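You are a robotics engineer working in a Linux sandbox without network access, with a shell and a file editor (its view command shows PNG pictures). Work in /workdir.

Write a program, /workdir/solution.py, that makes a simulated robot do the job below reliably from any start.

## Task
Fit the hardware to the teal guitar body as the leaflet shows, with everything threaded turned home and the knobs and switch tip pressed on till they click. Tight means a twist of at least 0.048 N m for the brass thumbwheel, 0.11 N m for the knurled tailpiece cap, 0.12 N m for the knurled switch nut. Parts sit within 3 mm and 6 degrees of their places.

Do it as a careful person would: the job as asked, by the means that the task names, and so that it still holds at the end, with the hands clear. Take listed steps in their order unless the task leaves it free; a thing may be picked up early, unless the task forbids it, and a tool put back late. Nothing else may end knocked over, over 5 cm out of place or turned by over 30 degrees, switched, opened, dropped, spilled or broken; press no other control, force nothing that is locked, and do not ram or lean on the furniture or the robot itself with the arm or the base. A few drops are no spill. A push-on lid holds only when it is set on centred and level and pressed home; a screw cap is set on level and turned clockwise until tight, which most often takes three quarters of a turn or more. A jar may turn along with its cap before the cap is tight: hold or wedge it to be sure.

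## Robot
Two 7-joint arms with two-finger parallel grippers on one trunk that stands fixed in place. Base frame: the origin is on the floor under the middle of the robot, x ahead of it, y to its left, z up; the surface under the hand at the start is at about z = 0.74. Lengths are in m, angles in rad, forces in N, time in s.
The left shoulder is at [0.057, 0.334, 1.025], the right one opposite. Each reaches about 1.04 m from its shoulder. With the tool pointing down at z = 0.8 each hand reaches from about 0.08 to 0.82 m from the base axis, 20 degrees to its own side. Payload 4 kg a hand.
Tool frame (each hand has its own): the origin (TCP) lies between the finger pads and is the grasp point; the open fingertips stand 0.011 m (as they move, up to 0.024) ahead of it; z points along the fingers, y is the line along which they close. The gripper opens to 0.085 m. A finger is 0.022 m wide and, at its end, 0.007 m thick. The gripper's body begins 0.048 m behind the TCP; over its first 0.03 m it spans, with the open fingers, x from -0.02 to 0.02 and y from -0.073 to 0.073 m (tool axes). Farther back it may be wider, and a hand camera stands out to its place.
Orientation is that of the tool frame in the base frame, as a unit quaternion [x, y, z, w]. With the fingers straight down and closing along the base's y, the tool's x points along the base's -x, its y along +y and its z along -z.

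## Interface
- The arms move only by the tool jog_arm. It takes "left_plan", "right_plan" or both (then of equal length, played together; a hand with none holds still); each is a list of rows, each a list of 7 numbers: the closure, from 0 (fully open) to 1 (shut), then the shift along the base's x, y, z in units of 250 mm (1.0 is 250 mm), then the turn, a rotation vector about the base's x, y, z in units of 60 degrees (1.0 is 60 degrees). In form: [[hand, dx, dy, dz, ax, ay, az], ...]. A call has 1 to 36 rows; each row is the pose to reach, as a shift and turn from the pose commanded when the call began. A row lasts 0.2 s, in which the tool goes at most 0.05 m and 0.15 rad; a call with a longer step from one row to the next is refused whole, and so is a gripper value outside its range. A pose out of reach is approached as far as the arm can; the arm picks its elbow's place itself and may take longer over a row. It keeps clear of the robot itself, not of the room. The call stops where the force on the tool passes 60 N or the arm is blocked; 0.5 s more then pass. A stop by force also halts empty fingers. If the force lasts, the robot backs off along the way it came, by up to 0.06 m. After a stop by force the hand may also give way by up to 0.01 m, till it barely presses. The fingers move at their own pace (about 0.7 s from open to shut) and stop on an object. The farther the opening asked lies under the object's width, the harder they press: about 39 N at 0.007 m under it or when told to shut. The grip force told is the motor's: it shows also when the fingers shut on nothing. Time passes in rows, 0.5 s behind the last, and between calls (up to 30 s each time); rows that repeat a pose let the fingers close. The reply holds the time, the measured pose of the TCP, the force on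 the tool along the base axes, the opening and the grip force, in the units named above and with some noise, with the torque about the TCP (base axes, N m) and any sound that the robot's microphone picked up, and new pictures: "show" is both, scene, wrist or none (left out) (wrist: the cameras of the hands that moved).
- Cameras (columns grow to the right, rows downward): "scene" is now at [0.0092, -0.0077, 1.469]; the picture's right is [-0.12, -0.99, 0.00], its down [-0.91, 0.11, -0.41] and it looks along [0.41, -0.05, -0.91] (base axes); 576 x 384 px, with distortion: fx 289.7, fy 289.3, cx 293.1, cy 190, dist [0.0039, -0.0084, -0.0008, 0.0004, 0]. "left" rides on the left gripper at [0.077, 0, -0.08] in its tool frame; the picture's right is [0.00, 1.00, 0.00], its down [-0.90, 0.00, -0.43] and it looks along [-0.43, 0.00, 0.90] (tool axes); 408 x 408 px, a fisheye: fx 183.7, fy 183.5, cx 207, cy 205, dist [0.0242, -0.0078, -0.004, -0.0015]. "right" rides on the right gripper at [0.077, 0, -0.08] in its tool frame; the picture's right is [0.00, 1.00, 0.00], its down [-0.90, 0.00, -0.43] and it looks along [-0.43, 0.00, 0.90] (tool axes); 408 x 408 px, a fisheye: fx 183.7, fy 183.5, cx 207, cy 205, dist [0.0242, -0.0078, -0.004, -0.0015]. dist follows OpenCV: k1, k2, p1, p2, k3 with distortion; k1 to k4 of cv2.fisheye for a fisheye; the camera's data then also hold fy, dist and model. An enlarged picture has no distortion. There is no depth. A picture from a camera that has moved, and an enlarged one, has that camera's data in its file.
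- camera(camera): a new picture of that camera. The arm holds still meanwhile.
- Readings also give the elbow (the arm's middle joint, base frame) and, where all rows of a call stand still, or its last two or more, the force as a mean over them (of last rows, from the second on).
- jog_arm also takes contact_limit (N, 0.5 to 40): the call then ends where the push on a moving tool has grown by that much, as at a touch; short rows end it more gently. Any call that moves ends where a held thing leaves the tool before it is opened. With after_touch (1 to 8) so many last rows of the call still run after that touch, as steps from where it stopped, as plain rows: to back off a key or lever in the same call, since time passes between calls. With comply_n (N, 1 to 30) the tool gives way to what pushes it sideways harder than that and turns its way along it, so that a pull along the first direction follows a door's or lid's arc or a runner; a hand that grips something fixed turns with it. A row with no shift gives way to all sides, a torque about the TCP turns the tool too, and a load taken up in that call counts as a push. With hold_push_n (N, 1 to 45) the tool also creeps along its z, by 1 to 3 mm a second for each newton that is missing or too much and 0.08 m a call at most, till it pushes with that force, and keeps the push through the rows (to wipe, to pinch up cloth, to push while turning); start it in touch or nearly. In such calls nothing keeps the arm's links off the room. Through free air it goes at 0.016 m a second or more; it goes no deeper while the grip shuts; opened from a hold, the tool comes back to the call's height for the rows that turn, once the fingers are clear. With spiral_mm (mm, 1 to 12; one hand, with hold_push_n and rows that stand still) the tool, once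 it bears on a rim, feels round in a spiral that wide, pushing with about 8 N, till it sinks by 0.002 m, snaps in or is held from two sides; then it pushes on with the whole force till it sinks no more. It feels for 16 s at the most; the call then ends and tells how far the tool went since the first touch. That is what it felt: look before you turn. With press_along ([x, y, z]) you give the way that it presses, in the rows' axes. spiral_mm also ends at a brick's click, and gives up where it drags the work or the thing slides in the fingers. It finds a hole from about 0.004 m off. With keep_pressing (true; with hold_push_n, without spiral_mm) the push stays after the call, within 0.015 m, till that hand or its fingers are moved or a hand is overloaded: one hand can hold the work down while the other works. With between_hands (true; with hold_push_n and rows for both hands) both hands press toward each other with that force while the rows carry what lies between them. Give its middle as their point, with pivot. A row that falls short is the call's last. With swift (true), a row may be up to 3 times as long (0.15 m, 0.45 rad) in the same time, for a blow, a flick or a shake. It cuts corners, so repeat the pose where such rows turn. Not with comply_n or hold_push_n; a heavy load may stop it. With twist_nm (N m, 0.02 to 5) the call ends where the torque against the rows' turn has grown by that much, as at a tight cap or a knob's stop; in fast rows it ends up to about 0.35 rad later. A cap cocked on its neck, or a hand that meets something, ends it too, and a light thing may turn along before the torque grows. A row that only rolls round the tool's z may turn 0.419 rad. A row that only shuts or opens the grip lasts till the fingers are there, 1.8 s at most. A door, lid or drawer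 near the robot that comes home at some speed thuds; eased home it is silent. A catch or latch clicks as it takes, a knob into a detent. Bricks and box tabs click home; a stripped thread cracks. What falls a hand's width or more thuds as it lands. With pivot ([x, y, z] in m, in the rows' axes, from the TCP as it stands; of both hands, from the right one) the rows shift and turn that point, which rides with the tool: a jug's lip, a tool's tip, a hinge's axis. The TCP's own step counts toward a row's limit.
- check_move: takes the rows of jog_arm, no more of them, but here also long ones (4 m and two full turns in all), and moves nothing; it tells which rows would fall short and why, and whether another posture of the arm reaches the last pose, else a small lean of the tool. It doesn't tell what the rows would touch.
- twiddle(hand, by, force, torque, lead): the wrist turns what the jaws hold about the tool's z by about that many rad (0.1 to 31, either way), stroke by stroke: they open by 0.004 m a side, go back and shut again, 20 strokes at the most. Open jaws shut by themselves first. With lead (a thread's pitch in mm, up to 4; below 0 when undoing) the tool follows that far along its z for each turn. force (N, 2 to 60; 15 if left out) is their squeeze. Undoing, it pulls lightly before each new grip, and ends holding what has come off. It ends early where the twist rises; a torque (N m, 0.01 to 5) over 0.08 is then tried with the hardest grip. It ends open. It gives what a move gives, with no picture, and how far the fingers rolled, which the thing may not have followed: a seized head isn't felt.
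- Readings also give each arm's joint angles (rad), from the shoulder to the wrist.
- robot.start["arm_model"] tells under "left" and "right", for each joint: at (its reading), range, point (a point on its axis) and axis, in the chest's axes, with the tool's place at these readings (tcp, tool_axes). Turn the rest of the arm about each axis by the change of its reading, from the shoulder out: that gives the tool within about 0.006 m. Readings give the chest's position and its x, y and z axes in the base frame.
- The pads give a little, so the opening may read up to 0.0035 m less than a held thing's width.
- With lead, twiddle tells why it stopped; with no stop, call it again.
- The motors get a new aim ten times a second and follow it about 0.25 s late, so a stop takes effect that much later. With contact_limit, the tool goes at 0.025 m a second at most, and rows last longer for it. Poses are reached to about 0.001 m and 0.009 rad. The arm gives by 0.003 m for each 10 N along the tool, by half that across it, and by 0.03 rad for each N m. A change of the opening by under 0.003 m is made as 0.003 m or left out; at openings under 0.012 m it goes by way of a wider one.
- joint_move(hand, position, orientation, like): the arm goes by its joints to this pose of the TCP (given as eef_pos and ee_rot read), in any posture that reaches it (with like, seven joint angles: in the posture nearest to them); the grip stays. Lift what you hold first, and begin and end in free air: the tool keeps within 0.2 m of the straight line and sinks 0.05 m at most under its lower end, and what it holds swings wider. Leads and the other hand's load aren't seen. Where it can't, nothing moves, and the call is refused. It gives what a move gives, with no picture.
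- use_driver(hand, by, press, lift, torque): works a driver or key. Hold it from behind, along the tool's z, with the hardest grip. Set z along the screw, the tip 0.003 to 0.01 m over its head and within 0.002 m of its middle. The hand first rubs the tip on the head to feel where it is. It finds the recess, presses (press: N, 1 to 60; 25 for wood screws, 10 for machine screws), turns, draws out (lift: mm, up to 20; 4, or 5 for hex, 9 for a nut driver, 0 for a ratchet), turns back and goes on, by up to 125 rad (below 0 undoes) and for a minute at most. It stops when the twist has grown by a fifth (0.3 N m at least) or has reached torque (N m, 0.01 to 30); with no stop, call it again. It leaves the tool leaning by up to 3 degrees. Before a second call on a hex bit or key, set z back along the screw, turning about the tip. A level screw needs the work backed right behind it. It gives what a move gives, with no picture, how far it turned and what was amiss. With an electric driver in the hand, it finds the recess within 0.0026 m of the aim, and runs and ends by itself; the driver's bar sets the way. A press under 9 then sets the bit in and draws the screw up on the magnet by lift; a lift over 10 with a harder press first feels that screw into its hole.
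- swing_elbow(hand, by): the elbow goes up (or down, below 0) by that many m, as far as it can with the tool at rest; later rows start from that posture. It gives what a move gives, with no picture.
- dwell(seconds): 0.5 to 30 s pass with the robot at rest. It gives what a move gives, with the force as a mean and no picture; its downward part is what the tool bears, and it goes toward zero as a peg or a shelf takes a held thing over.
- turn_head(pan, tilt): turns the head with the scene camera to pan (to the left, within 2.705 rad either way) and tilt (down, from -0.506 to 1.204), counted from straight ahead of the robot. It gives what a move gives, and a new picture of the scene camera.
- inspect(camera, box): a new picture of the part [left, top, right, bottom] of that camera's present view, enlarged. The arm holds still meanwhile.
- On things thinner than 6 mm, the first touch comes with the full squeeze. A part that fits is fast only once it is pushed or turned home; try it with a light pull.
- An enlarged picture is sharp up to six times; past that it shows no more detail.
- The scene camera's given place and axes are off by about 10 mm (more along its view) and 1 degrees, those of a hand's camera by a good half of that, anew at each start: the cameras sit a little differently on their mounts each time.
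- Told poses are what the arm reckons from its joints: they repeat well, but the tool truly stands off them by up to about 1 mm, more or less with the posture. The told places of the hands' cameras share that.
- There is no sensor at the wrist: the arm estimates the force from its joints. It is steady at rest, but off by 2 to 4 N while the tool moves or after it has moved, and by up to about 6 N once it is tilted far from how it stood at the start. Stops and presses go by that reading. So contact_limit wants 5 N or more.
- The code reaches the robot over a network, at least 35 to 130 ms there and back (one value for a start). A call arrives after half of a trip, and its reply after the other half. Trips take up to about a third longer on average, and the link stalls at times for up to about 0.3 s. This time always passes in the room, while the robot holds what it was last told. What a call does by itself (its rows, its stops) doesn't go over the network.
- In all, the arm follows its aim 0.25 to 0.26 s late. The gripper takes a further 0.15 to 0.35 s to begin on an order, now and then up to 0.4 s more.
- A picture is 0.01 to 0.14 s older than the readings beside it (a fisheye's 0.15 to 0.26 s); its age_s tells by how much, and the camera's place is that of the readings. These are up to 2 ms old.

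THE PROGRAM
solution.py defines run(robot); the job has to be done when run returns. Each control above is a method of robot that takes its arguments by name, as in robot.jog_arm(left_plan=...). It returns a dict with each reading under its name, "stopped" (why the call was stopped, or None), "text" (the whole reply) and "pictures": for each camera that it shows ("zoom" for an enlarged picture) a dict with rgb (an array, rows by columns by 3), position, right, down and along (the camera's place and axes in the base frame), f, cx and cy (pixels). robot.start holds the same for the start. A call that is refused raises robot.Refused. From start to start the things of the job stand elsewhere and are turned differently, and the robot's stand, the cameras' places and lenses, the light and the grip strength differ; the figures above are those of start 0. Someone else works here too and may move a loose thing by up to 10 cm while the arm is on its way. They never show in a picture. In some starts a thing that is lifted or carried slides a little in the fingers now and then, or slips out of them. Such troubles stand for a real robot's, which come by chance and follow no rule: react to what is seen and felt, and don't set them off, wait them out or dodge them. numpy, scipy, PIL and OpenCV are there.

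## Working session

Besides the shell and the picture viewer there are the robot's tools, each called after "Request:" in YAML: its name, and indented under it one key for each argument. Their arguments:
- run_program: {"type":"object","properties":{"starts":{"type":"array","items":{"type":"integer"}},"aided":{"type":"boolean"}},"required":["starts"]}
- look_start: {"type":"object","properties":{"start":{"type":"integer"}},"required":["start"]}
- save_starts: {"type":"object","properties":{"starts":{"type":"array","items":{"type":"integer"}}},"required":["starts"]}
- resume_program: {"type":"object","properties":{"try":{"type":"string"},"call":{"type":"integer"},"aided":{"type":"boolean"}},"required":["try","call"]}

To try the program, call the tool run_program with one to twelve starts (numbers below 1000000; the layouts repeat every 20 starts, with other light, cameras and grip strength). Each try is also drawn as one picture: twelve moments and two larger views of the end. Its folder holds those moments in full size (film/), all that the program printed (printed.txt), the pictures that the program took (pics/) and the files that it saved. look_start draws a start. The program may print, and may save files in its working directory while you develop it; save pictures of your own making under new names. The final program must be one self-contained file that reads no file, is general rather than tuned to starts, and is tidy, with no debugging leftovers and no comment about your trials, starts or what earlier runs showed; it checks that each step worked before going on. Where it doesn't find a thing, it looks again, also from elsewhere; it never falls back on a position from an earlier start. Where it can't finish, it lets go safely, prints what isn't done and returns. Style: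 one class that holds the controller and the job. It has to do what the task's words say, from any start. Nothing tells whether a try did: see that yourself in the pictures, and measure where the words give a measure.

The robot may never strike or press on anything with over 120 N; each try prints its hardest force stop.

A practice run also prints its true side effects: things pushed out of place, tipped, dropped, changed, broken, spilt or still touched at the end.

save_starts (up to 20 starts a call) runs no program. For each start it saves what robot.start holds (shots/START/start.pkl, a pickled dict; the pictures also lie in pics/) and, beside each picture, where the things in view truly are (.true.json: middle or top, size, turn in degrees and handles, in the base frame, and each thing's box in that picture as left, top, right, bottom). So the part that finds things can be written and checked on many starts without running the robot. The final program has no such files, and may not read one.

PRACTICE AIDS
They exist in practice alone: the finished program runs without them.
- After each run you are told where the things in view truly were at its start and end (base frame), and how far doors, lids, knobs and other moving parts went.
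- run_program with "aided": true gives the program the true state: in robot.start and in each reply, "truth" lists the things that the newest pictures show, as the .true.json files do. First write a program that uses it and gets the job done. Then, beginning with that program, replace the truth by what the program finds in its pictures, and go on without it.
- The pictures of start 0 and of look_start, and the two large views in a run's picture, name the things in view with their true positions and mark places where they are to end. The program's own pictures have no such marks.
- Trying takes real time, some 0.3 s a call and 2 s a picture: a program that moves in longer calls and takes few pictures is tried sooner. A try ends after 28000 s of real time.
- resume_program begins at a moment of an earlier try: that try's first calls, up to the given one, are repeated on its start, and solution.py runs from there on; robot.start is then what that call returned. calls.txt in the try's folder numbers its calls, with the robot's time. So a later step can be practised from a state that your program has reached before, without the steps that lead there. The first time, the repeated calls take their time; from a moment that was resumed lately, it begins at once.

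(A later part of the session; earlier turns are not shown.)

```bash
cd /workdir; cat src/job.py src/end.py devtail.py
```

```text
    # ------------------------------------------------------------ setting in place

    def place_of(self, seat):
        """A seat's pose on the bench. A ring goes round its pickup wherever in the cavity that sits."""
        place = self.body @ seat.pose
        if seat.kind is RING:
            for under in self.seats:
                if under.part and under.kind in (BLACK, SILVER) and (under.pose[:2, 3] == seat.pose[:2, 3]).all():
                    turn = wrap(heading((inverse(place) @ under.part.pose)[:3, 0]), math.pi)
                    place = placed(place @ spin(z=turn), (*middle_of(under.kind, under.part.pose)[:2], place[2, 3]))
        return place

    def laid_on(self, seat):
        """Where a part comes to rest when it is only laid on its seat."""
        return shift(z=seat.rest - seat.pose[2, 3]) @ self.place_of(seat)

    def plan_entry(self, hand, seat, in_hand, span, angles=None):
        """The tool's pose when it lets a part go on its seat, turned to leave the hand most room."""
        skin, laid, options = gripper_skin(span), self.laid_on(seat), []
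        for angle in angles or np.arange(0, 2 * math.pi, math.pi / 12 if seat.kind.round else math.pi):
            tool = laid @ spin(z=angle) @ inverse(in_hand)
            above = max(self.body[2, 3] + 0.5 - apply(tool, skin)[:, 2].min(), 0)
            if above < max(seat.entry - seat.rest - 2, 0.5) and tool[2, 2] < -0.85:
                options.append(Record(tool=shift(z=above) @ tool, widths=(span + 8, span), angle=angle,
                                      foot=seat.rest + above, cost=0))
        return self.choose(hand, options)

    def sight_seat(self, views, seat, search, carried=()):
        """Brings the body's pose, and that of a pickup in the seat, up to date. Tells whether the views bear it out."""
        spot = seat.pose[:3, 3]
        body, fit = self.fit_body(views, spot, 60, search, carried)
        self.note("target", apply(body, spot) - apply(self.body, spot), math.degrees(turn_of(body @ inverse(self.body))[2]), "fit", fit)
        self.show("target", views[-2:], [(BODY, body)])
        latest = borne_out([sight(views[-1], BODY, body, others=[*carried, *self.fitted()])], {"thing": body})
        if fit < 0.4 or (len(latest) >= 15 and latest.mean() < 0.25):
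            return False
        self.move_body(body)
        for under in self.seats:
            if seat.kind is RING and under.part and under.kind in (BLACK, SILVER) and (under.pose[:2, 3] == spot[:2]).all():
                under.part.pose, fit = fit_part(under.kind, under.part.pose, views, LEVEL, others=[(BODY, body), *carried])
                self.note("pickup", twist_of(inverse(self.body @ under.pose) @ under.part.pose), fit)
        return True

    def mouth_of(self, seat):
        """The corners of the space through which a part goes onto its seat."""
        a, b = seat.kind.half
        return apply(self.body @ shift(*seat.pose[:2, 3]), list(itertools.product((-a, a), (-b, b), (0, seat.entry))))

    def view_seat(self, hand, seat, part):
        """Close views of a seat from the hand, still empty, turned as it will bring the part."""
        grasp, entry = self.plan_grasp(hand, part), None
        if grasp and grasp.direct:
            entry = self.plan_entry(hand, seat, inverse(grasp.tool) @ part.pose, grasp.widths[1])
        self.open_to(hand, FULL_OPEN)
        for attempt in range(2):
            if attempt:
                self.refind_body(hand)
            mouth = self.mouth_of(seat)
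            views = self.views_round(hand, mouth, split_yaw(entry.tool)[0] if entry else easy_yaw(hand, mouth[0]), 10)
            if self.sight_seat(views, seat, 5):
                return views
        raise Setback(f"the place for the {seat.kind.name} wasn't made out")

    def line_up(self, hand, seat, views):
        """Brings the held part over its seat, with both in one picture. Gives the plan for lowering it."""
        part, kind = self.held[hand], seat.kind
        top = max([seat.entry] + [s.z[-1] for s in FITTINGS if norm(s.at - seat.pose[:2, 3]) < 3])
        for _ in range(4):
            entry = self.plan_entry(hand, seat, part.in_hand, part.span)
            if entry is None:
                break
            self.carry(hand, shift(z=top + 9 - entry.foot) @ entry.tool)
            view = self.look(hand, np.vstack([self.mouth_of(seat), outline_of(kind, self.tool(hand) @ part.in_hand)]), 8)
            if self.fit_held(hand, view) < 2.5:
                if not self.sight_seat(views + [view], seat, 0, [(kind.solids, view.tool @ part.in_hand)]):
                    raise Setback("the body has moved")
                entry = self.plan_entry(hand, seat, part.in_hand, part.span, [entry.angle])
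                if entry:
                    return entry
        raise Setback(f"the {kind.name} can't go on as it is held")

    def circle(self, hand, radius):
        """Rubs the held part round on what it stands on, so that it can slip in."""
        centre = self.aim[hand]
        rows = [shift(radius * min(i / 3, 1) * math.cos(i * 0.7), radius * min(i / 3, 1) * math.sin(i * 0.7), -3) @ centre for i in range(12)]
        self.jog(hand, rows + [shift(z=-3) @ centre, shift(z=-1) @ centre])

    def push_on(self, hand):
        """Pushes the held part down till it clicks or resists too much, then eases off. Tells whether it clicked."""
        start, clicks = self.aim[hand], self.clicks
        for depth in (15, 4, 4):
            stopped = self.jog(hand, [shift(z=-z) @ self.aim[hand] for z in np.linspace(0, depth, depth // 2 + 1)])
            self.note("pushed", self.tool(hand)[2, 3] - start[2, 3], self.state[hand + "_ft_force"], self.clicks - clicks)
            if stopped or self.clicks > clicks or self.state[hand + "_ft_force"][2] > 26:
                break
        self.jog(hand, [placed(start, (*start[:2, 3], self.tool(hand)[2, 3]))])
        return self.clicks > clicks

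    def insert(self, hand, seat, entry):
        """Lowers the held part onto its seat, feeling round for the way in where it catches, and lets it go."""
        part, kind, clicks = self.held[hand], seat.kind, self.clicks
        self.move(hand, shift(z=seat.entry + 3 - entry.foot) @ entry.tool, pace=0.15)
        self.note("over entry", twist_of(inverse(entry.tool) @ self.tool(hand)) * [1, 1, 1, 57, 57, 57], "yaw", split_yaw(entry.tool)[0])
        shallow, threaded = seat.entry - entry.foot < 2, bool(seat.twist and kind.flips)
        for radius in (0, 1.2, 2.0, 2.8, 3.6):
            if radius:
                self.circle(hand, radius)
            self.feel(hand, placed(self.aim[hand], (*self.aim[hand][:2, 3], entry.tool[2, 3] - 2 - 2.5 * threaded)), 1.8, 1)
            foot = entry.foot + self.tool(hand)[2, 3] - entry.tool[2, 3]
            self.note("lowered", radius, "foot", foot, "wanted", entry.foot, self.tool(hand)[:2, 3] - entry.tool[:2, 3], self.state[hand + "_ft_force"], self.width(hand))
            entered = foot < (entry.foot + 1.5 if shallow else seat.entry - 1.3)
            if entered and (radius or (foot < entry.foot + 1.8 and not shallow)):
                entered = kind is not TIP or self.push_on(hand)
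                if entered:
                    break
        if not entered or not self.holding(hand):
            raise Setback(f"the {kind.name} didn't go on")
        if threaded and foot < seat.rest - 2.4:
            part.in_hand, part.sided = righted(kind, part.in_hand), True
            raise Setback(f"the {kind.name} slides over its thread and must be turned over")
        self.let_go(hand)
        self.lay(seat, part, entry.angle)
        seat.felt = seat.pressed and self.clicks > clicks
        seat.fast |= seat.felt

    def lay(self, seat, part, angle=0.0):
        """Takes a part to lie on its seat."""
        part.pose, part.sided = self.laid_on(seat) @ spin(z=angle), False
        seat.part, seat.fast, seat.felt = part, seat.rest == seat.pose[2, 3], False

    def unseat(self, seat, why):
        """Takes a part to be loose again."""
        seat.part.misses += 1
        seat.part = None
        raise Setback(f"the {seat.kind.name} {why}")

    # ------------------------------------------------------------ making fast

    def screw(self, hand, seat):
        """Turns a threaded part down in long light strokes, then tightens it till the wrist feels the twist."""
        part, span = seat.part, seat.kind.span
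        spot = (*part.pose[:2, 3], self.body[2, 3] + seat.tips + tip_reach(span))
        centre = upright(spot, easy_yaw(hand, spot))
        self.open_to(hand, span + 8)
        self.travel(hand, self.raised(hand, centre, 3, 2))
        centre = centre @ spin(z=-SIDE[hand] * self.state[hand + "_joint angles"][6])
        self.move(hand, placed(centre, self.aim[hand][:3, 3]))
        if self.feel(hand, centre, 4) > 2:
            raise Setback(f"the fingers didn't get round the {seat.kind.name}")
        loose, light = self.closure[hand], 1 - (span - 3.5) / FULL_OPEN
        rolls = [(a, 0, loose) for a in 0.385 * np.arange(1, 8)] + [(2.695, 0, light), (2.695, -1, light)]
        rolls += [(a, -1, light) for a in 0.385 * np.arange(6, -8, -1)] + [(-2.695, -1, loose), (-2.695, 0, loose)]
        rolls += [(a, 0, loose) for a in 0.385 * np.arange(-6, 1)]
        for _ in range(5 if part.pose[2, 3] > self.body[2, 3] + seat.pose[2, 3] + 1.5 else 0):
            start = self.aim[hand]
            stopped = self.jog(hand, [start @ shift(z=-down) @ spin(z=-a) for a, down, _ in rolls], [grip for *_, grip in rolls])
            self.note("strokes", stopped, self.tool(hand)[:3, 3] - centre[:3, 3], self.state[hand + "_joint angles"][6], self.state[hand + "_ft_force"])
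            if stopped:
                raise Setback(f"turning the {seat.kind.name} was stopped: {stopped}")
        part.pose = placed(part.pose, (*part.pose[:2, 3], self.body[2, 3] + seat.pose[2, 3]))
        stops = []
        while len(stops) < 6 and stops[-2:] != [True, True]:
            stops.append("twist" in (self.act("twiddle", hand=hand, by=8.0, force=15, torque=seat.twist, lead=0.3) or ""))
            self.aim[hand] = self.tool(hand)
            self.note("twiddled", self.tool(hand)[:3, 3] - centre[:3, 3], self.width(hand))
            self.open_to(hand, span + 9)
            if self.tool(hand)[2, 3] > centre[2, 3] + 0.8 or not stops[-1]:
                self.move(hand, placed(self.aim[hand], centre[:3, 3]))
        self.back_off(hand, 35)
        if not any(stops):
            part.sided = seat.kind.flips
            part.pose = part.last_pose = upended(seat.kind, part.pose) if part.sided else part.pose
            self.unseat(seat, "turns without getting tight")
        if stops[-2:] != [True, True]:
            raise Setback(f"the {seat.kind.name} didn't come tight")
        seat.felt = True

    def press(self, hand, seat):
        """Pushes a knob or the tip on with the shut fingertips till it clicks."""
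        part = seat.part
        spot = (*part.pose[:2, 3], self.body[2, 3] + seat.pose[2, 3] + seat.kind.height + tip_reach(0))
        home = upright(spot, split_yaw(self.aim[hand])[0])
        self.travel(hand, self.raised(hand, home, 6, 12))
        self.grip(hand, 0)
        clicks = self.clicks
        short = self.feel(hand, shift(z=-3.2) @ home, 2, 1)
        self.note("touched top", self.tool(hand)[2, 3] - home[2, 3], short)
        if short < 0.8:
            self.lose(part)
            self.unseat(seat, "has come off")
        for depth in (11, 4, 4, 4, 4, 4):
            stopped = self.jog(hand, [shift(z=-min(2.5 * i, depth)) @ self.aim[hand] for i in range(1, depth // 2 + 2)])
            self.note("pressed", self.tool(hand)[2, 3] - home[2, 3], self.state[hand + "_ft_force"], self.clicks - clicks, stopped)
            if stopped or self.clicks > clicks or self.state[hand + "_ft_force"][2] > 40:
                break
        sunk = self.tool(hand)[2, 3] < home[2, 3] - 0.3
        self.back_off(hand, 55)
        self.open_to(hand, 40)
        seat.felt = self.clicks > clicks
        if not seat.felt and not sunk:
            raise Setback(f"the {seat.kind.name} didn't click")

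    def misplacement(self, kind, T, place):
        """How far off a place a part is, as a share of what is allowed."""
        off = inverse(place) @ righted(kind, T)
        turned = 0 if kind.round else wrap(heading(off[:3, 0]), math.pi)
        return max(norm(middle_of(kind, off) - UP * kind.height / 2) / 3, math.degrees(math.hypot(tilt_of(off), turned)) / 6)

    def check(self, hand, seat):
        """Looks whether a part sits in its place. One that doesn't counts as loose again."""
        part, kind = seat.part, seat.kind
        place = seat.pose if seat.fast else shift(*seat.pose[:2, 3], seat.rest)
        part.pose = placed(part.pose, (*part.pose[:2, 3], self.body[2, 3] + place[2, 3]))
        outline, yaw = outline_of(kind, part.pose), split_yaw(self.aim[hand])[0]
        self.open_to(hand, max(kind.span + 14, 40))
        self.station(hand, middle_of(kind, part.pose) + apply(spin(z=yaw), (45, 0, 160)), yaw)
        views = [self.look(hand, outline, 12)]
        others = [(WOOD, self.body)] + self.fitted(seat)
        pose, fit = fit_part(kind, part.pose, views, LEVEL, others=others)
        fit -= 0.6 * off_colour(kind, colour_of(kind, pose, views)) * (kind is PAD)
        self.note("checked", twist_of(inverse(self.body @ place) @ pose)[:3], self.misplacement(kind, pose, self.body @ place), "fit", fit, "colour", off_colour(kind, colour_of(kind, pose, views)))
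        self.show("check", views, [(kind.solids, pose)])
        if fit < 0.72 or self.misplacement(kind, pose, self.body @ place) > 0.6:
            views += self.views_round(hand, outline, yaw, 25)
            body, body_fit = self.fit_body(views, seat.pose[:3, 3], 80, 4)
            if body_fit > 0.5:
                self.move_body(body)
            else:
                self.refind_body(hand)
                views = self.views_round(hand, outline_of(kind, part.pose), yaw, 25)
            others = [(WOOD, self.body)] + self.fitted(seat)
            pose, fit = settle(kind, part.pose, views, [self.body[2, 3] + place[2, 3]], others)
            fit -= 0.6 * off_colour(kind, colour_of(kind, pose, views)) * (kind is PAD)
            self.note("checked again", twist_of(inverse(self.body @ place) @ pose) * [1, 1, 1, 57, 57, 57], self.misplacement(kind, pose, self.body @ place), "fit", fit, body_fit)
            self.show("recheck", views, [(kind.solids, pose)])
        if seat.felt:
            return
        if fit < (0.42 if kind is PAD else 0.55):
            self.lose(part)
            self.unseat(seat, "isn't in its place")
        part.pose = pose
        if self.misplacement(kind, pose, self.body @ place) > 0.9:
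            self.unseat(seat, "doesn't sit right")

    # ------------------------------------------------------------ the job

    def recover(self, hand):
        """Brings a hand out of a setback: clear of the work, with nothing between its fingers."""
        self.rest(1.5)
        part = self.held[hand]
        if part and not self.holding(hand):
            part.last_pose, part.sided, self.held[hand] = self.tool(hand) @ part.in_hand, False, None
            self.dropped = part
        if self.held[hand] is None:
            self.grip(hand, max(self.width(hand) + 6, part.span + 4 if part else 0))
        if self.headroom([apply(self.tool(hand), self.bulk(hand))], [10]).min() < 12 or part:
            self.back_off(hand)
        if self.held[hand]:
            self.unwind(hand)
            self.set_down(hand)

    def next_part(self, hand, kind):
        """A loose part of that kind: first one that has gone astray, else the easiest to take."""
        loose = [p for p in self.loose() if p.kind is kind]
        astray = [p for p in loose if p.last_pose is not None]
        known = [p for p in loose if p.pose is not None]
        part = min(astray or known or loose, key=lambda p: p.misses + (0 if p.pose is None else tilt_of(p.pose)))
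        if part.pose is None:
            self.search(hand, part)
        return part

    def fit(self, hand, seat):
        """Takes a seat as far on toward done as it goes."""
        part, self.dropped = self.dropped, None
        if part and part.kind is seat.kind and part.last_pose is not None and norm((part.last_pose - self.place_of(seat))[:2, 3]) < 15:
            self.lay(seat, part)
            self.check(hand, seat)
        if seat.part is None:
            part = self.next_part(hand, seat.kind)
            views = self.view_seat(hand, seat, part) if tilt_of(part.pose) < 0.8 else None
            if not self.pick(hand, part) or views is None:
                return self.set_down(hand)
            self.insert(hand, seat, self.line_up(hand, seat, views))
        if not seat.fast:
            (self.press if seat.pressed else self.screw)(hand, seat)
            seat.fast = True
        self.check(hand, seat)
        seat.done = True

    def persist(self, hand, step, done, attempts):
        """Repeats a step till it is done, recovering from each setback."""
        shaken = False
        for _ in range(attempts):
            try:
                if shaken:
                    self.recover(hand)
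                shaken = False
                self.take_turn(hand)
                step()
            except (Setback, ValueError, cv2.error) as setback:
                print(f"Setback: {setback}.")
                self.note("SETBACK", setback, "" if isinstance(setback, Setback) else traceback.format_exc())
                shaken = True
            if not shaken and done():
                return True
        return False

    def get_ready(self, hand):
        if hand == HANDS[0]:
            self.find_body(hand)
        self.find_mount(hand)
        self.calibrate(hand)
        if not self.fixtures:
            self.station(hand, (*(self.body[:2, 3] + (40, 0)), self.table + 380), lean=-0.8)
            self.fixtures += find_leaflet(self.look(hand), self.body, self.table)
        self.take_stock(hand)

    def work(self):
        for hand in HANDS:
            if not self.persist(hand, lambda: self.get_ready(hand), lambda: True, 3):
                return
        for seat in self.seats:
            hand = seat.kind.hand
            self.note("=====", seat.kind.name, self.seats.index(seat))
            if not self.persist(hand, lambda: self.fit(hand, seat), lambda: seat.done, 40):
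                self.persist(hand, lambda: self.recover(hand), lambda: True, 2)
                return

    def finish(self):
        """Takes both hands clear and tells what is left undone."""
        for hand in sorted(self.working):
            self.persist(hand, lambda: self.park(hand), lambda: True, 3)
        undone = [seat.kind.name for seat in self.seats if not seat.done]
        print("Not done: " + ", ".join(undone) + "." if undone else "All parts are fitted.")


def run(robot):
    job = GuitarJob(robot)
    job.work()
    job.finish()


import pickle, time, traceback
np.set_printoptions(precision=2, suppress=True, linewidth=220)
LOG = open('log.txt', 'w'); T0 = time.time(); SHOWN = []; CALLS = [0]
def pack(v): return {k: (vars(x) if k == 'lens' else x) for k, x in vars(v).items() if k not in ('image', 'field', 'known')}
def _note(self, *words):
    text = ' '.join(f'{w:.2f}' if isinstance(w, float) else f'{w[0]:.2f} {w[1]}' if isinstance(w, tuple) and len(w) == 2 and isinstance(w[1], np.ndarray) else str(w) for w in words)
    print(f"[{self.state['time']:.0f}s {time.time() - T0:.0f}r #{CALLS[0]}]", text, file=LOG, flush=True)
def _show(self, tag, views, items):
    ims = []
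    for v in views:
        im = np.ascontiguousarray(cv2.resize(v.rgb[:, :, ::-1], (408, 408)))
        for sol, T in items:
            for u in project(v.lens, apply(inverse(v.camera) @ T, sight(v, sol, T, step=2.0).points)) * 408 / np.array(v.lens.size):
                if abs(u).max() < 1e4: cv2.circle(im, (int(u[0] * 8), int(u[1] * 8)), 4, (255, 0, 255), -1, cv2.LINE_AA, 3)
        ims.append(im)
    name = f"{len(SHOWN):03d}_{tag}"; SHOWN.append(name)
    cv2.imwrite(name + '.jpg', np.hstack(ims), [1, 88])
    pickle.dump(dict(views=[{**pack(v), 'rgb': cv2.imencode('.jpg', v.rgb, [1, 97, cv2.IMWRITE_JPEG_SAMPLING_FACTOR, cv2.IMWRITE_JPEG_SAMPLING_FACTOR_444])[1]} for v in views], poses=[T for _, T in items], job=snapshot(self)), open(name + '.pkl', 'wb'))
    self.note('  ->', name)
def snapshot(j):
    P = {id(p): i for i, p in enumerate(j.parts)}
    return dict(mount=j.mount, correction=j.correction, bias=j.bias, aim=j.aim, closure=j.closure, table=j.table, body=j.body, boards=j.boards, fixtures=j.fixtures, working=j.working, nudged=j.nudged,
        held={h: P.get(id(p)) for h, p in j.held.items()}, parts=[{k: v for k, v in vars(p).items() if k != 'kind'} for p in j.parts],
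        dropped=P.get(id(j.dropped)), seats=[(P.get(id(s.part)), s.fast, s.done) for s in j.seats], calls=CALLS[0], time=j.state['time'], mirages=[(m.kind.name, m.spot) for m in j.mirages])
def restore(j, d):
    for k in ('correction', 'bias', 'aim', 'closure', 'table', 'body', 'boards', 'fixtures', 'working', 'nudged'): setattr(j, k, d[k])
    j.mount = d.get('mount', j.mount)
    for p, v in zip(j.parts, d['parts']): vars(p).update(v)
    j.held = {h: None if i is None else j.parts[i] for h, i in d['held'].items()}
    for s, (i, fast, done) in zip(j.seats, d['seats']): s.part, s.fast, s.done = None if i is None else j.parts[i], fast, done
    return j
def _reply(self, name):
    lines = [l for l in self.state['text'].split('chest axes')[-1].split('\n')[1:] if l and 'so far' not in l and 'head pan' not in l and "force on the tool changed" not in l]
    if lines: self.note('   ', name, lines)
_call = GuitarJob.call
def _counted(self, name, **a):
    r = _call(self, name, **a); CALLS[0] += 1; return r
GuitarJob.note, GuitarJob.show, GuitarJob.note_reply, GuitarJob.call = _note, _show, _reply, _counted
```

```bash
cd /workdir; cat lg.sh; ls runs | tail -30; grep -n "washer" runs/034_start33/log.txt | cut -c1-220 | tail -70
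```

```text
#!/bin/bash
# lg.sh run start from to [maxlines]
cut -c1-230 runs/$1_start$2/log.txt | sed -n "/$3/,/$4/p" | sed -E 's/; the commanded pose.*//; s/ [0-9]+r #/ #/; s/\| slid.*\] / /; s/ +/ /g' | awk '/ -> /{printf " <%s>", $NF; next}{printf "\n%s", $0}' | head -${5:-60}; echo
032_start61
032_start62
032_start63
032_start64
032_start65
032_start66
033_start20
033_start21
033_start22
033_start23
033_start24
033_start25
033_start26
033_start27
033_start28
033_start29
033_start30
033_start31
034_start32
034_start33
034_start34
034_start35
034_start36
034_start37
034_start38
034_start39
034_start40
034_start41
034_start42
034_start43
448:[1798s 3693r #978] SETBACK the switch washer isn't in its place 
449:[1813s 3713r #989] found switch washer [460.22 -39.92 783.55] tilt 0.00 fit 0.90 effort 1
451:[1822s 3723r #995] examined switch washer [460.08 -39.83 783.13] [-0.13  0.09 -0.42] tilt 0.00 fit 0.89 colour 0.00
455:[1850s 3803r #1007] examined switch washer [459.55 -39.75 783.29] [-0.54  0.08  0.16] tilt 0.00 fit 0.93 colour 0.00
458:[1866s 3842r #1013] examined switch washer [460.19 -40.16 783.12] [ 0.64 -0.41 -0.17] tilt 0.00 fit 0.91 colour 0.00
461:[1880s 3865r #1023] examined switch washer [457.57 -56.74 783.32] [0.03 1.35 0.2 ] tilt 0.00 fit 0.89 colour 0.00
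463:[1880s 3865r #1023] ledge seen [445.11 -59.83 782.12] -3.01 fit 0.46 washer at [-12.75  -1.47   0.2 ]
466:[1895s 3892r #1033] examined switch washer [448.81 -58.31 783.73] [ 1.91 -0.19  0.41] tilt 0.00 fit 0.91 colour 0.00
468:[1895s 3893r #1033] ledge seen [443.87 -58.94 782.04] -3.07 fit 0.51 washer at [-4.97 -0.27  0.69]
471:[1909s 3917r #1043] examined switch washer [447.05 -58.3  783.07] [ 1.21  0.23 -0.66] tilt 0.00 fit 0.90 colour 0.00
473:[1909s 3918r #1043] ledge seen [443.95 -58.52 781.96] -3.06 fit 0.52 washer at [-3.11  0.03  0.11]
479:[1917s 3930r #1049] SETBACK the switch washer was missed 
480:[1932s 3961r #1061] found switch washer [454.57 -56.95 783.18] tilt 0.00 fit 0.91 effort 1
482:[1940s 3970r #1067] examined switch washer [454.34 -56.85 783.14] [-0.23  0.1  -0.04] tilt 0.00 fit 0.91 colour 0.00
486:[1968s 4044r #1079] examined switch washer [454.43 -56.85 783.42] [0.09 0.   0.27] tilt 0.00 fit 0.90 colour 0.00
489:[1982s 4076r #1085] examined switch washer [454.35 -56.88 783.35] [-0.08 -0.03 -0.07] tilt 0.00 fit 0.91 colour 0.00
491:[1982s 4076r #1085] ledge seen [445.1  -59.16 782.39] -3.07 fit 0.50 washer at [-9.39 -1.6  -0.04]
494:[1996s 4095r #1095] examined switch washer [447.96 -58.25 783.67] [ 0.98 -0.83  0.32] tilt 0.00 fit 0.91 colour 0.00
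496:[1996s 4095r #1095] ledge seen [445.09 -58.46 782.28] -3.08 fit 0.54 washer at [-2.88 -0.02  0.39]
502:[2005s 4106r #1102] INJECT switch washer row 2 of 10 at [-109.97 -105.82   22.08]
504:[2023s 4126r #1116] found switch washer [461.38 -35.36 783.39] tilt 0.00 fit 0.93 effort 1
506:[2031s 4134r #1122] examined switch washer [460.98 -35.3  782.5 ] [-0.4   0.06 -0.9 ] tilt 0.00 fit 0.92 colour 0.00
510:[2059s 4197r #1134] examined switch washer [461.18 -35.38 783.21] [ 0.2  -0.07  0.72] tilt 0.00 fit 0.82 colour 0.00
513:[2073s 4235r #1140] examined switch washer [461.36 -35.42 783.5 ] [ 0.18 -0.04  0.28] tilt 0.00 fit 0.92 colour 0.00
516:[2089s 4252r #1150] examined switch washer [458.53 -18.04 783.26] [ 1.57 -2.65 -0.24] tilt 0.00 fit 0.90 colour 0.00
518:[2089s 4252r #1150] ledge seen [445.69 -17.28 782.71] 3.09 fit 0.71 washer at [-12.86   0.06  -0.46]
521:[2104s 4268r #1160] examined switch washer [450.27 -18.53 783.08] [ 2.59 -1.07 -0.18] tilt 0.00 fit 0.85 colour 0.00
523:[2104s 4269r #1160] ledge seen [445.6  -18.27 782.75] 3.09 fit 0.70 washer at [-4.68  0.01 -0.68]
526:[2119s 4287r #1170] examined switch washer [447.9  -17.94 783.43] [0.31 0.45 0.35] tilt 0.00 fit 0.90 colour 0.00
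528:[2119s 4288r #1170] ledge seen [445.63 -17.82 782.73] 3.09 fit 0.67 washer at [-2.28  0.01 -0.3 ]
534:[2128s 4299r #1176] SETBACK the switch washer was missed 
536:[2165s 4391r #1206] found switch washer [462.57 -15.4  783.54] tilt 0.00 fit 0.81 effort 1
538:[2176s 4404r #1212] examined switch washer [462.67 -15.12 783.26] [ 0.1   0.28 -0.28] tilt 0.00 fit 0.90 colour 0.00
542:[2203s 4486r #1224] examined switch washer [462.46 -15.1  783.22] [-0.21  0.03 -0.04] tilt 0.00 fit 0.87 colour 0.00
545:[2217s 4527r #1230] examined switch washer [462.9  -15.46 783.19] [ 0.43 -0.36 -0.03] tilt 0.00 fit 0.91 colour 0.00
547:[2217s 4528r #1230] ledge seen [446.77 -14.52 782.6 ] 3.09 fit 0.68 washer at [-16.15   0.05  -0.4 ]
550:[2232s 4551r #1240] examined switch washer [451.03 -15.26 782.68] [ 2.26 -0.59 -0.51] tilt 0.00 fit 0.92 colour 0.00
552:[2232s 4551r #1240] ledge seen [446.59 -15.01 782.52] 3.09 fit 0.69 washer at [-4.45  0.01 -0.84]
555:[2247s 4571r #1250] examined switch washer [449.75 -15.44 783.79] [ 1.16 -0.31  1.11] tilt 0.00 fit 0.84 colour 0.00
557:[2247s 4572r #1250] ledge seen [446.76 -15.27 782.58] 3.09 fit 0.68 washer at [-3.    0.    0.21]
568:[2265s 4601r #1262] setting down switch washer lean 0.00 tilt 0.62 fall 3.23 yaw, tip 0.52 [-0. -0.  0.] [ 545.76 -266.85  770.45] cost 0.18
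572:[2301s 4669r #1278] examined switch washer [ 559.97 -258.66  747.36] [0.48 0.43 1.26] tilt 0.00 fit 0.87 colour 0.00
577:[2308s 4681r #1283] SETBACK the switch washer was missed 
578:[2323s 4699r #1295] found switch washer [ 560.95 -257.17  747.38] tilt 0.00 fit 0.93 effort 1
580:[2330s 4707r #1301] examined switch washer [ 560.97 -257.41  747.78] [ 0.02 -0.23  0.4 ] tilt 0.00 fit 0.87 colour 0.00
584:[2346s 4726r #1313] examined switch washer [ 561.11 -257.59  747.19] [ 0.14 -0.18 -0.59] tilt 0.00 fit 0.85 colour 0.00
589:[2354s 4736r #1318] SETBACK the switch washer was missed 
590:[2368s 4757r #1330] found switch washer [ 561.33 -255.64  747.61] tilt 0.00 fit 0.94 effort 1
592:[2376s 4767r #1336] examined switch washer [ 561.3  -255.92  747.53] [-0.02 -0.28 -0.08] tilt 0.00 fit 0.85 colour 0.00
596:[2393s 4787r #1348] examined switch washer [ 561.39 -256.08  747.14] [ 0.09 -0.17 -0.38] tilt 0.00 fit 0.91 colour 0.00
601:[2402s 4795r #1353] SETBACK the switch washer was missed 
602:[2417s 4810r #1365] found switch washer [ 565.56 -257.15  747.49] tilt 0.00 fit 0.93 effort 1
604:[2424s 4818r #1371] examined switch washer [ 565.68 -257.51  747.17] [ 0.11 -0.36 -0.32] tilt 0.00 fit 0.91 colour 0.00
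608:[2443s 4839r #1383] examined switch washer [ 565.73 -257.83  747.27] [ 0.05 -0.32  0.1 ] tilt 0.00 fit 0.91 colour 0.00
613:[2451s 4848r #1388] SETBACK the switch washer was missed 
614:[2466s 4866r #1400] found switch washer [ 564.88 -258.82  747.91] tilt 0.00 fit 0.91 effort 1
616:[2473s 4874r #1406] examined switch washer [ 564.72 -259.18  746.99] [-0.16 -0.36 -0.93] tilt 0.00 fit 0.92 colour 0.00
620:[2492s 4897r #1418] examined switch washer [ 564.43 -258.59  746.49] [-0.29  0.6  -0.5 ] tilt 0.00 fit 0.93 colour 0.00
623:[2505s 4927r #1424] examined switch washer [ 564.21 -258.57  747.32] [-0.23  0.02  0.84] tilt 0.00 fit 0.92 colour 0.00
626:[2524s 4950r #1434] examined switch washer [ 601.25 -341.76  747.39] [-1.64  5.02  0.07] tilt 0.00 fit 0.92 colour 0.00
628:[2524s 4950r #1434] ledge seen [ 601.25 -361.74  745.21] -1.57 fit 0.99 washer at [-19.98  -0.01   1.18]
631:[2542s 4968r #1444] examined switch washer [ 601.35 -369.94  744.45] [ 0.11  0.81 -2.94] tilt 19.97 fit 0.82 colour 0.00
636:[2549s 4979r #1449] SETBACK the switch washer was missed 
637:[2566s 5002r #1461] found switch washer [ 612.81 -368.29  744.02] tilt 19.37 fit 0.87 effort 1
639:[2573s 5014r #1467] examined switch washer [ 612.8  -368.79  743.32] [-0.02 -0.49 -0.7 ] tilt 18.66 fit 0.91 colour 0.00
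643:[2593s 5046r #1479] examined switch washer [ 612.06 -368.27  743.92] [-0.74  0.51  0.6 ] tilt 19.41 fit 0.88 colour 0.00
649:[2602s 5064r #1485] SETBACK the switch washer slipped out of the fingers 
657:[2729s 5290r #1598] SETBACK the switch washer wasn't found 
665:[2847s 5472r #1710] SETBACK the switch washer wasn't found 
666:[2847s 5472r #1710] RESULT 13 switch washer ['late', 'any'] False attempts 14 secs 1096.60
```

```bash
cd /workdir; cat offl.py; cat stress2.py; cat exp11.py; cat seed.py
```

```text
import sys,pickle,glob,time,subprocess
subprocess.run("cd /workdir; cat src/core.py src/shapes.py src/fit.py $(for f in find motion see grasp job; do [ -f src/$f.py ] && echo src/$f.py; done) devtail.py > /tmp/lib_%d.py"%__import__('os').getpid(),shell=True)
exec(compile(open('/tmp/lib_%d.py'%__import__('os').getpid()).read().replace("open('log.txt', 'w')","__import__('sys').stdout"),'/tmp/lib_%d.py'%__import__('os').getpid(),'exec'))
exec(open('/tmp/seed.py').read())
np.set_printoptions(precision=2,suppress=True,linewidth=170)
cv2.setNumThreads(1)
def unpack(d,corr=None):
    v=Record(**d); v.lens=Record(**v.lens)
    if v.rgb.ndim<3: v.rgb=cv2.imdecode(v.rgb,1)
    v.image,v.grain=prepare(v.rgb)
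    v.known=np.zeros(v.image.shape[:2],np.float32)
    if not hasattr(v,'body'): v.body=shift(z=-5000)
    if not hasattr(v,'stop'): v.stop=tuple(np.round(v.told[:3,3]/7))
    if corr is not None: v.camera=v.told@inverse(corr[v.hand])
    return v
def robot_of(s): return Record(start=pickle.load(open(f'/workdir/shots/{s%20}/start.pkl','rb')))
def job_of(s): return seeded(robot_of(s),s)
def load(s):
    d=pickle.load(open(sorted(glob.glob(f'/workdir/runs/0[01]?_start{s}/survey.pkl'))[-1],'rb'))
    return job_of(s),{k:[unpack(v,d['correction']) for v in x] for k,x in d['views'].items()}
def shown(run,name):
    d=pickle.load(open(sorted(glob.glob(f'/workdir/runs/{run}*/{name}*.pkl'))[0],'rb'))
    return restore(GuitarJob(robot_of(0)),d['job']),[unpack({'body':d['job']['body'],**v}) for v in d['views']],d['poses']
def draw(v,items,scale=2,col=(255,0,255)):
    im=cv2.resize(v.rgb[:,:,::-1],None,fx=scale,fy=scale,interpolation=cv2.INTER_CUBIC)
    for sol,T in items:
        M=inverse(v.camera)@T; eye=inverse(M)[:3,3]
        P,_=all_edges(sol,eye,1.5); P=P[~hidden(sol,P,eye)]
        for u in project(v.lens,apply(M,P)):
            u=(u+0.5)*scale-0.5
            if abs(u).max()<1e4: cv2.circle(im,(int(u[0]*8),int(u[1]*8)),5,col,-1,cv2.LINE_AA,3)
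    return im
def tile(ims,cols,out='/tmp/o.png'):
    H=max(i.shape[0] for i in ims); W=max(i.shape[1] for i in ims)
    ims=[cv2.copyMakeBorder(i,0,H-i.shape[0],0,W-i.shape[1],0) for i in ims]
    while len(ims)%cols: ims.append(np.zeros((H,W,3),np.uint8))
    cv2.imwrite(out,np.vstack([np.hstack(ims[i:i+cols]) for i in range(0,len(ims),cols)]))
def ortho(views,low,high,z,ppm=1.5,items=(),prisms=()):
    x,y=np.meshgrid(np.arange(high[0],low[0],-1/ppm),np.arange(high[1],low[1],-1/ppm),indexing='ij')
    G=np.dstack([x,y,np.full_like(x,z)]); out=np.zeros(x.shape+(3,),np.uint8)
    for v in sorted(views,key=lambda v:v.lens.fx):
        px=project(v.lens,apply(inverse(v.camera),G)); ok=in_frame(v.lens,px)
        out[ok]=sample(v.rgb,px)[ok][:,::-1]
    eye=views[0].camera[:3,3]
    for name,sol,T in items:
        e=apply(inverse(T),eye); P,_=all_edges(sol,e,2.0); P=apply(T,P[~hidden(sol,P,e)])
        Q=eye+(P-eye)*((z-eye[2])/(P[:,2:]-eye[2]))
        U=np.c_[(high[1]-Q[:,1])*ppm,(high[0]-Q[:,0])*ppm]
        for u in U: cv2.circle(out,(int(u[0]*8),int(u[1]*8)),4,(255,0,255),-1,cv2.LINE_AA,3)
        if len(U): cv2.putText(out,name,(int(U[:,0].min()),int(U[:,1].min())-2),0,0.38,(0,0,160),1,cv2.LINE_AA)
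    for o,top,_ in prisms: cv2.polylines(out,[np.int32(np.c_[(high[1]-o[:,1])*ppm,(high[0]-o[:,0])*ppm])],True,(0,200,0),1)
    return out
TRUTH=pickle.load(open('/workdir/truth.pkl','rb'))
RECT={'left':((-185,200),(315,510)),'right':((-185,-545),(315,-215))}
KINDS=[PAD,SILVER,BLACK,RING,WHEEL,BRIDGE,BAR,CAP,JACK,WASHER,NUT,AMBER,VOLUME,TIP]
SALT = 2
ARMED = Record(drops=[], row=None)
_carry, _jog, _insert2, _line = GuitarJob.carry, GuitarJob.jog, GuitarJob.insert, GuitarJob.line_up
def mirrored(kind):
    f = {k: v for k, v in vars(kind).items() if k != 'outline'}
    f['solids'] = [Record(**{**vars(s), 'r': s.r[::-1], 'z': kind.height - s.z[::-1], 'rims': [len(s.z) - 1 - k for k in s.rims]}) for s in kind.solids]
    f['wall'] = (kind.height - kind.wall[1], kind.height - kind.wall[0])
    return Record(**f)
def invert(j, hand):
    part = j.held[hand]; real = part.kind; part.kind = mirrored(real); part.in_hand = upended(real, part.in_hand); n = [0]
    j.note('INJECT invert', real.name)
    def step():
        n[0] += 1
        if j.held[hand] is None:
            if part.pose is None: j.search(hand, part)
            j.pick(hand, part)
        j.set_down(hand); j.take_turn(hand); j.locate(hand, part, easy_yaw(hand, part.pose[:3, 3]), 14)
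    ok = j.persist(hand, step, lambda: part.pose is not None and tilt_of(part.pose) < 0.5, 6)
    j.note('RESULT inverted', real.name, ok, n[0])
    part.kind, part.misses, part.searches, part.tried = real, 0, 0, []
    for k in ('pose', 'last_pose', 'in_hand'):
        if getattr(part, k) is not None: setattr(part, k, upended(real, getattr(part, k)))
    raise Setback('injected inversion')
def _drop(j, hand, poses, k):
    part = j.held[hand]; ARMED.drops.pop(0)
    j.note('INJECT', part.kind.name, 'row', k, 'of', len(poses), 'at', apply(inverse(j.body), middle_of(part.kind, poses[min(k + 1, len(poses) - 1)] @ part.in_hand)))
    poses = (list(poses) + [poses[-1]] * 3)[:min(k + 4, 36)]
    start = j.aim[hand]; wide = 1 - (part.span + 3) / FULL_OPEN
    rows = [[j.closure[hand] if i < k else wide, *((T[:3, 3] - start[:3, 3]) / 250), *(turn_of(T @ inverse(start)) * 3 / math.pi)] for i, T in enumerate(poses)]
    j.act('jog_arm', **{hand + '_plan': rows}); j.closure[hand] = wide; j.aim[hand] = j.tool(hand)
    j.grip(hand, part.span + 4)
    raise Setback('injected drop')
def line_up(j, hand, seat, views):
    if ARMED.drops[:1] == ['invert']:
        ARMED.drops.pop(0); invert(j, hand)
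    ARMED.row = bool(ARMED.drops)
    try: return _line(j, hand, seat, views)
    finally: ARMED.row = False
def jog(j, hand, poses, closures=None, **o):
    if ARMED.row and ARMED.drops and len(poses) > 5:
        n = min(len(poses) - 1, 32)
        _drop(j, hand, poses, int(RNG.integers(n // 2 if ARMED.drops[0] == 'late' else 0, n)))
    return _jog(j, hand, poses, closures, **o)
GuitarJob.line_up, GuitarJob.jog = line_up, jog
def run(robot):
    global RNG
    RNG = np.random.default_rng(int(abs(sum(robot.start['left_eef_pos']) + sum(robot.start['right_eef_pos'])) * 1e5) + SALT)
    j = GuitarJob(robot)
    for hand in HANDS:
        if not j.persist(hand, lambda: j.get_ready(hand), lambda: True, 3): return
    k = int(RNG.integers(2)); report = []
    plan = {2 + k: ['invert'], 3 - k: ['any'], 9: ['invert'], 13: ['late', 'any'], 19: ['any']}
    for i in RNG.choice([0, 1, 4, 5, 6, 7, 8, 12, 14, 15], 2, replace=False): plan[int(i)] = ['any']
    import builtins; builtins_print = builtins.print
    globals()['print'] = lambda *a, **k: builtins_print(*a, **k) if 'file' in k else None
    for i, seat in enumerate(j.seats):
        if i in (10, 11, 16, 17, 18): continue
        hand = seat.kind.hand; ARMED.drops = list(plan.get(i, []))
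        j.note("=====", seat.kind.name, i); t = j.state['time']; n = [0]
        def step(): n[0] += 1; j.fit(hand, seat)
        ok = j.persist(hand, step, lambda: seat.done, 14)
        j.note('RESULT', i, seat.kind.name, plan.get(i, 'plain'), ok, 'attempts', n[0], 'secs', j.state['time'] - t)
        if not ok:
            report.append(i); j.persist(hand, lambda: j.recover(hand), lambda: True, 2)
            if time.time() - T0 > 4800: break
        if time.time() - T0 > 5700: break
    j.finish(); builtins_print('failed seats', report, 'reached', i)
# (seat, [where to drop it instead of inserting])
PLANS={0:[(13,[('board',-100,60),('body',90,-30),('table',20,-230)])],
       1:[(13,[('table',-60,-200),('body',-70,-20),('board',20,80)])],
       3:[(0,[]),(1,[]),(2,[]),(3,[]),(4,[]),(5,[]),(13,[('body',66,-50),('body',0,-57),('body',0,-135)])],
       5:[(13,[('table',60,-185),('body',0,190),('body',100,100)])],
       6:[(13,[]),(14,[('flip',),('body',0,-135)]),(19,[('body',10,-125),('table',0,-175)])],
       2:[(19,[]),(8,[]),(10,[]),(11,[])],
       7:[(12,[]),(8,[]),(10,[]),(11,[])],
       4:[(6,[('flip',)]),(10,[]),(11,[])],
       9:[(10,[]),(11,[]),(7,[('flip',)])],
       16:[(10,[]),(11,[]),(12,[('table',100,190)])],
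       15:[(17,[]),(18,[]),(19,[('table',-80,-170),('body',60,60)])],
       12:[(13,[('table',-120,-240),('body',-110,-100),('board',-130,-30)])]}
DROPS=[]
_insert=GuitarJob.insert
def insert(j,hand,seat,entry):
    if not DROPS: return _insert(j,hand,seat,entry)
    d=DROPS.pop(0); p=j.held[hand]; j.note('INJECT',d)
    if d[0]=='flip':
        p.in_hand,p.sided=righted(p.kind,p.in_hand),True
        def tumble():
            if p.pose is None and j.held[hand] is None: j.search(hand,p)
            if j.held[hand] is None: j.pick(hand,p)
            j.set_down(hand); j.take_turn(hand); j.locate(p,j.views_round(hand,outline_of(p.kind,p.pose),0,14),9)
        j.note('FLIPPED',j.persist(hand,tumble,lambda:p.pose is not None and tilt_of(p.pose)<0.1,6)); p.sided=False
        raise Setback('injected flip')
    spot={'board':apply(j.boards[hand],(*d[1:],8)),'body':apply(j.body,(*d[1:],0)),'table':j.body[:3,3]+(*d[1:],-44)}[d[0]]
    goal=within_reach(hand,j.raised(hand,shift(*(spot-middle_of(p.kind,j.aim[hand]@p.in_hand)))@j.aim[hand],6,2),10)
    j.carry(hand,goal); j.open_to(hand,p.span+8)
    j.robot.jog_arm(**{hand+'_plan':[[j.closure[hand],0,0,0,0,0,0]]})
    raise Setback('injected drop')
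GuitarJob.insert=insert
def run(robot):
    j=seeded(robot); j.park('right'); j.park('left')
    for item,drops in PLANS[j.s]:
        seat=j.seats[item]; h=seat.kind.hand; DROPS[:]=drops
        j.note('=====',seat.kind.name,item,drops)
        ok=j.persist(h,lambda:j.fit(h,seat),lambda:seat.done,6+4*len(drops))
        print(seat.kind.name,ok)
        if not ok: j.persist(h,lambda:j.recover(h),lambda:True,1)
    for hand in sorted(j.working): j.park(hand)
# seed.py starts... -> /tmp/seed.py with calibration + found parts for dev experiments
import sys,pickle,glob,base64,zlib,numpy as np
out={}
for s in map(int,sys.argv[1:]):
    d=pickle.load(open(sorted(glob.glob(f'/workdir/runs/0[01]?_start{s}/survey.pkl'))[-1],'rb'))
    st=pickle.load(open(f'/workdir/shots/{s}/start.pkl','rb'))
    R=pickle.load(open(f'/workdir/found/{s}.pkl','rb'))
    out[s]=dict(key=list(st['left_eef_pos'])+list(st['right_eef_pos']),correction={h:v.tolist() for h,v in d['correction'].items()},body=d['body'].tolist(),table=float(d['body'][2,3]-44),
        boards={h:R[h][0].tolist() for h in R},parts=[(p[0],p[1].round(5).tolist()) for h in R for p in R[h][1]])
open('/tmp/seed.py','w').write('SEED='+repr(out)+'''
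def seeded(robot,s=None):
    j=GuitarJob(robot); key=np.r_[robot.start['left_eef_pos'],robot.start['right_eef_pos']]
    if s is None: s=min(SEED,key=lambda s:norm(key-SEED[s]['key']))
    d=SEED[s]; j.s=s; j.correction={h:np.array(v) for h,v in d['correction'].items()}; j.body=np.array(d['body']); j.table=d['table']
    j.boards={h:placed(np.array(b),(b[0][3],b[1][3],j.table)) for h,b in d['boards'].items()}
    def clean(T):
        T=np.array(T); u,_,vt=np.linalg.svd(T[:3,:3]); T[:3,:3]=u@vt; return T
    for n,T in d['parts']: next(p for p in j.parts if p.kind.name==n and p.pose is None).pose=clean(T)
    j.fixtures=[prism(j.body[:3,3]+np.array([(x,y,z+24-44) for x in (190+z*0.577,380) for y in (-220,220)]),5.0) for z in range(0,265,24)]
    return j
''')
```

```bash
cd /workdir; sed -n '557,665p' runs/034_start33/log.txt | cut -c1-220 | sed -E 's/ [0-9]+r #/ #/; s/ +/ /g' | grep -v "^.* -> .*examine" | head -90
```

```text
[2247s #1250] ledge seen [446.76 -15.27 782.58] 3.09 fit 0.68 washer at [-3. 0. 0.21]
[2247s #1250] -> 181_ledge
[2250s #1253] hover [-0.01 -0.32 -1.04] fit 0.94 yaw, tip -0.05 [-0. 0. -0.] cost 0 (38, 28) True depth 6.21
[2250s #1253] -> 182_hover
[2253s #1255] sidled [2.25 0.36 0.41] [-5.8, 0.6, 2.2]
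[2254s #1256] gripped 26.80 2.40 short 0.11 [ 2.71 -0.91 -0.91 0.13 -0.28 -0.19]
[2260s #1260] in hand [ 1.08 -0.08 0.22] [-0.02 0.33 -0. ] 0.96 | slid [ 1.08 -0.08 0.24] [-0.1 0.3 -0. ] 0.95 w 26.80
[2260s #1260] -> 183_held
[2260s #1260] target [ 0. -0.04 -0.08] 0.03 fit 0.65
[2260s #1260] -> 184_target
[2260s #1260] SETBACK the body has moved 
[2265s #1262] setting down switch washer lean 0.00 tilt 0.62 fall 3.23 yaw, tip 0.52 [-0. -0. 0.] [ 545.76 -266.85 770.45] cost 0.18
[2271s #1264] touched down 0.25 [0.286, 0.778, 0.251, 1.705, -0.276, 0.691, 0.637] 26.80 [-2.0, -0.9, 3.4]
[2288s #1272] target [ 0.78 -0.57 0.24] 0.06 fit 0.78
[2288s #1272] -> 185_target
[2301s #1278] examined switch washer [ 559.97 -258.66 747.36] [0.48 0.43 1.26] tilt 0.00 fit 0.87 colour 0.00
[2305s #1281] hover [-0.19 -0.4 -0.75] fit 0.90 yaw, tip 0.58 [-0. 0. -0.] cost 4.13 (40, 30) True depth 4.00
[2305s #1281] -> 187_hover
[2308s #1283] gripped 0.00 13.10 short 0.67 [ 1.72 -0.61 -3.86 -0.16 0.41 -0.16]
[2308s #1283] SETBACK the switch washer was missed 
[2323s #1295] found switch washer [ 560.95 -257.17 747.38] tilt 0.00 fit 0.93 effort 1
[2323s #1295] -> 188_search
[2330s #1301] examined switch washer [ 560.97 -257.41 747.78] [ 0.02 -0.23 0.4 ] tilt 0.00 fit 0.87 colour 0.00
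[2338s #1307] target [-0.04 0.14 -0.02] 0.05 fit 0.80
[2338s #1307] -> 190_target
[2346s #1313] examined switch washer [ 561.11 -257.59 747.19] [ 0.14 -0.18 -0.59] tilt 0.00 fit 0.85 colour 0.00
[2351s #1316] hover [-0.08 -0.32 -0.53] fit 0.90 yaw, tip -0.00 [-0. 0. -0.] cost 4.75 (40, 30) True depth 4.00
[2351s #1316] -> 192_hover
[2354s #1318] gripped 0.00 13.00 short 0.77 [ 1.55 -0.83 -3.87 -0.01 0.22 0.11]
[2354s #1318] SETBACK the switch washer was missed 
[2368s #1330] found switch washer [ 561.33 -255.64 747.61] tilt 0.00 fit 0.94 effort 1
[2368s #1330] -> 193_search
[2376s #1336] examined switch washer [ 561.3 -255.92 747.53] [-0.02 -0.28 -0.08] tilt 0.00 fit 0.85 colour 0.00
[2384s #1342] target [ 0.03 -0.18 -0.18] 0.05 fit 0.81
[2384s #1342] -> 195_target
[2393s #1348] examined switch washer [ 561.39 -256.08 747.14] [ 0.09 -0.17 -0.38] tilt 0.00 fit 0.91 colour 0.00
[2398s #1351] hover [-0.45 -0.13 -0.57] fit 0.91 yaw, tip 1.05 [ 0. -0. 0.] cost 4.93 (40, 30) True depth 4.00
[2398s #1351] -> 197_hover
[2402s #1353] gripped 0.00 13.40 short 0.75 [ 1.01 0.26 -3.94 -0.3 0.33 -0.26]
[2402s #1353] SETBACK the switch washer was missed 
[2417s #1365] found switch washer [ 565.56 -257.15 747.49] tilt 0.00 fit 0.93 effort 1
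[2417s #1365] -> 198_search
[2424s #1371] examined switch washer [ 565.68 -257.51 747.17] [ 0.11 -0.36 -0.32] tilt 0.00 fit 0.91 colour 0.00
[2434s #1377] target [-0.28 -0.02 0.28] 0.03 fit 0.81
[2434s #1377] -> 200_target
[2443s #1383] examined switch washer [ 565.73 -257.83 747.27] [ 0.05 -0.32 0.1 ] tilt 0.00 fit 0.91 colour 0.00
[2448s #1386] hover [ 0.07 0.01 -0.55] fit 0.93 yaw, tip -0.52 [ 0. 0. -0.] cost 4.67 (40, 30) True depth 4.00
[2448s #1386] -> 202_hover
[2451s #1388] gripped 0.00 13.20 short 0.44 [ 0.77 0.41 -3.95 0.04 0.11 0.27]
[2451s #1388] SETBACK the switch washer was missed 
[2466s #1400] found switch washer [ 564.88 -258.82 747.91] tilt 0.00 fit 0.91 effort 1
[2466s #1400] -> 203_search
[2473s #1406] examined switch washer [ 564.72 -259.18 746.99] [-0.16 -0.36 -0.93] tilt 0.00 fit 0.92 colour 0.00
[2483s #1412] target [ 0.12 0.07 -0.81] 0.02 fit 0.81
[2483s #1412] -> 205_target
[2492s #1418] examined switch washer [ 564.43 -258.59 746.49] [-0.29 0.6 -0.5 ] tilt 0.00 fit 0.93 colour 0.00
[2492s #1418] ledge [ 602.9 -358.78 745.1 ] -1.57 6.56 -1
[2505s #1424] examined switch washer [ 564.21 -258.57 747.32] [-0.23 0.02 0.84] tilt 0.00 fit 0.92 colour 0.00
[2516s #1427] dragged [ 38.69 -88.21 -0. ] [ 0.52 1.9 -0.49] [-2.2, 1.8, 8.6] cost 0.10
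[2524s #1434] examined switch washer [ 601.25 -341.76 747.39] [-1.64 5.02 0.07] tilt 0.00 fit 0.92 colour 0.00
[2524s #1434] ledge seen [ 601.25 -361.74 745.21] -1.57 fit 0.99 washer at [-19.98 -0.01 1.18]
[2524s #1434] -> 209_ledge
[2532s #1437] dragged [ -0.01 -28.98 0. ] [ 1.5 2.28 -0.59] [-1.3, 1.7, 8.0] cost 0.09
[2542s #1444] examined switch washer [ 601.35 -369.94 744.45] [ 0.11 0.81 -2.94] tilt 19.97 fit 0.82 colour 0.00
[2546s #1447] hover [ 0.51 0.16 -0.92] fit 0.90 yaw, tip 1.57 [-0.01 -0.35 0. ] cost 5.51 (40, 30) True depth 4.50
[2546s #1447] -> 211_hover
[2549s #1449] gripped 0.00 16.80 short 1.62 [ 0.61 2.24 -3.93 -0.29 -0.21 -0.05]
[2549s #1449] SETBACK the switch washer was missed 
[2566s #1461] found switch washer [ 612.81 -368.29 744.02] tilt 19.37 fit 0.87 effort 1
[2566s #1461] -> 212_search
[2573s #1467] examined switch washer [ 612.8 -368.79 743.32] [-0.02 -0.49 -0.7 ] tilt 18.66 fit 0.91 colour 0.00
[2584s #1473] target [-0.05 -0.15 0.54] 0.04 fit 0.81
[2584s #1473] -> 214_target
[2593s #1479] examined switch washer [ 612.06 -368.27 743.92] [-0.74 0.51 0.6 ] tilt 19.41 fit 0.88 colour 0.00
[2599s #1482] hover [ 0.34 -0. -0.28] fit 0.94 yaw, tip 1.68 [-0.03 -0.34 -0. ] cost 9.24 (40, 30) True depth 4.00
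[2599s #1482] -> 216_hover
[2602s #1484] gripped 28.80 22.80 short -0.00 [-0.55 0.56 -1.44 -0.38 0.22 -0.18]
[2602s #1485] jog_arm ['stopped in row 2 (right hand): the held thing left the tool; the commanded pose is now the measured one']
[2602s #1485] SETBACK the switch washer slipped out of the fingers 
[2619s #1497] -> 217_search
[2642s #1515] -> 218_search
[2679s #1539] -> 219_search
[2697s #1563] -> 220_search
[2714s #1587] -> 221_search
[2729s #1598] body refound [573.61 77.64 781.24 -0. 0. 0.02] 0.70
[2729s #1598] -> 222_body
[2729s #1598] SETBACK the switch washer wasn't found 
[2746s #1609] -> 223_search
[2771s #1627] -> 224_search
[2796s #1651] -> 225_search
```

```bash
cd /workdir; cat v.py; python3 v.py 034_start33 183 184 217
```

```text
import sys,cv2,glob,numpy as np
# v.py run names... -> /tmp/o.png: each jpg on a row
run=sys.argv[1]; ims=[cv2.imread(glob.glob(f'/workdir/runs/{run}/{n}_*.jpg')[0]) for n in sys.argv[2:]]
t=[im[:,i:i+408] for im in ims for i in range(0,min(im.shape[1],408*4),408)]
while len(t)%4: t.append(np.zeros_like(t[0]))
cv2.imwrite('/tmp/o.png',np.vstack([np.hstack(t[i:i+4]) for i in range(0,len(t),4)]))
```

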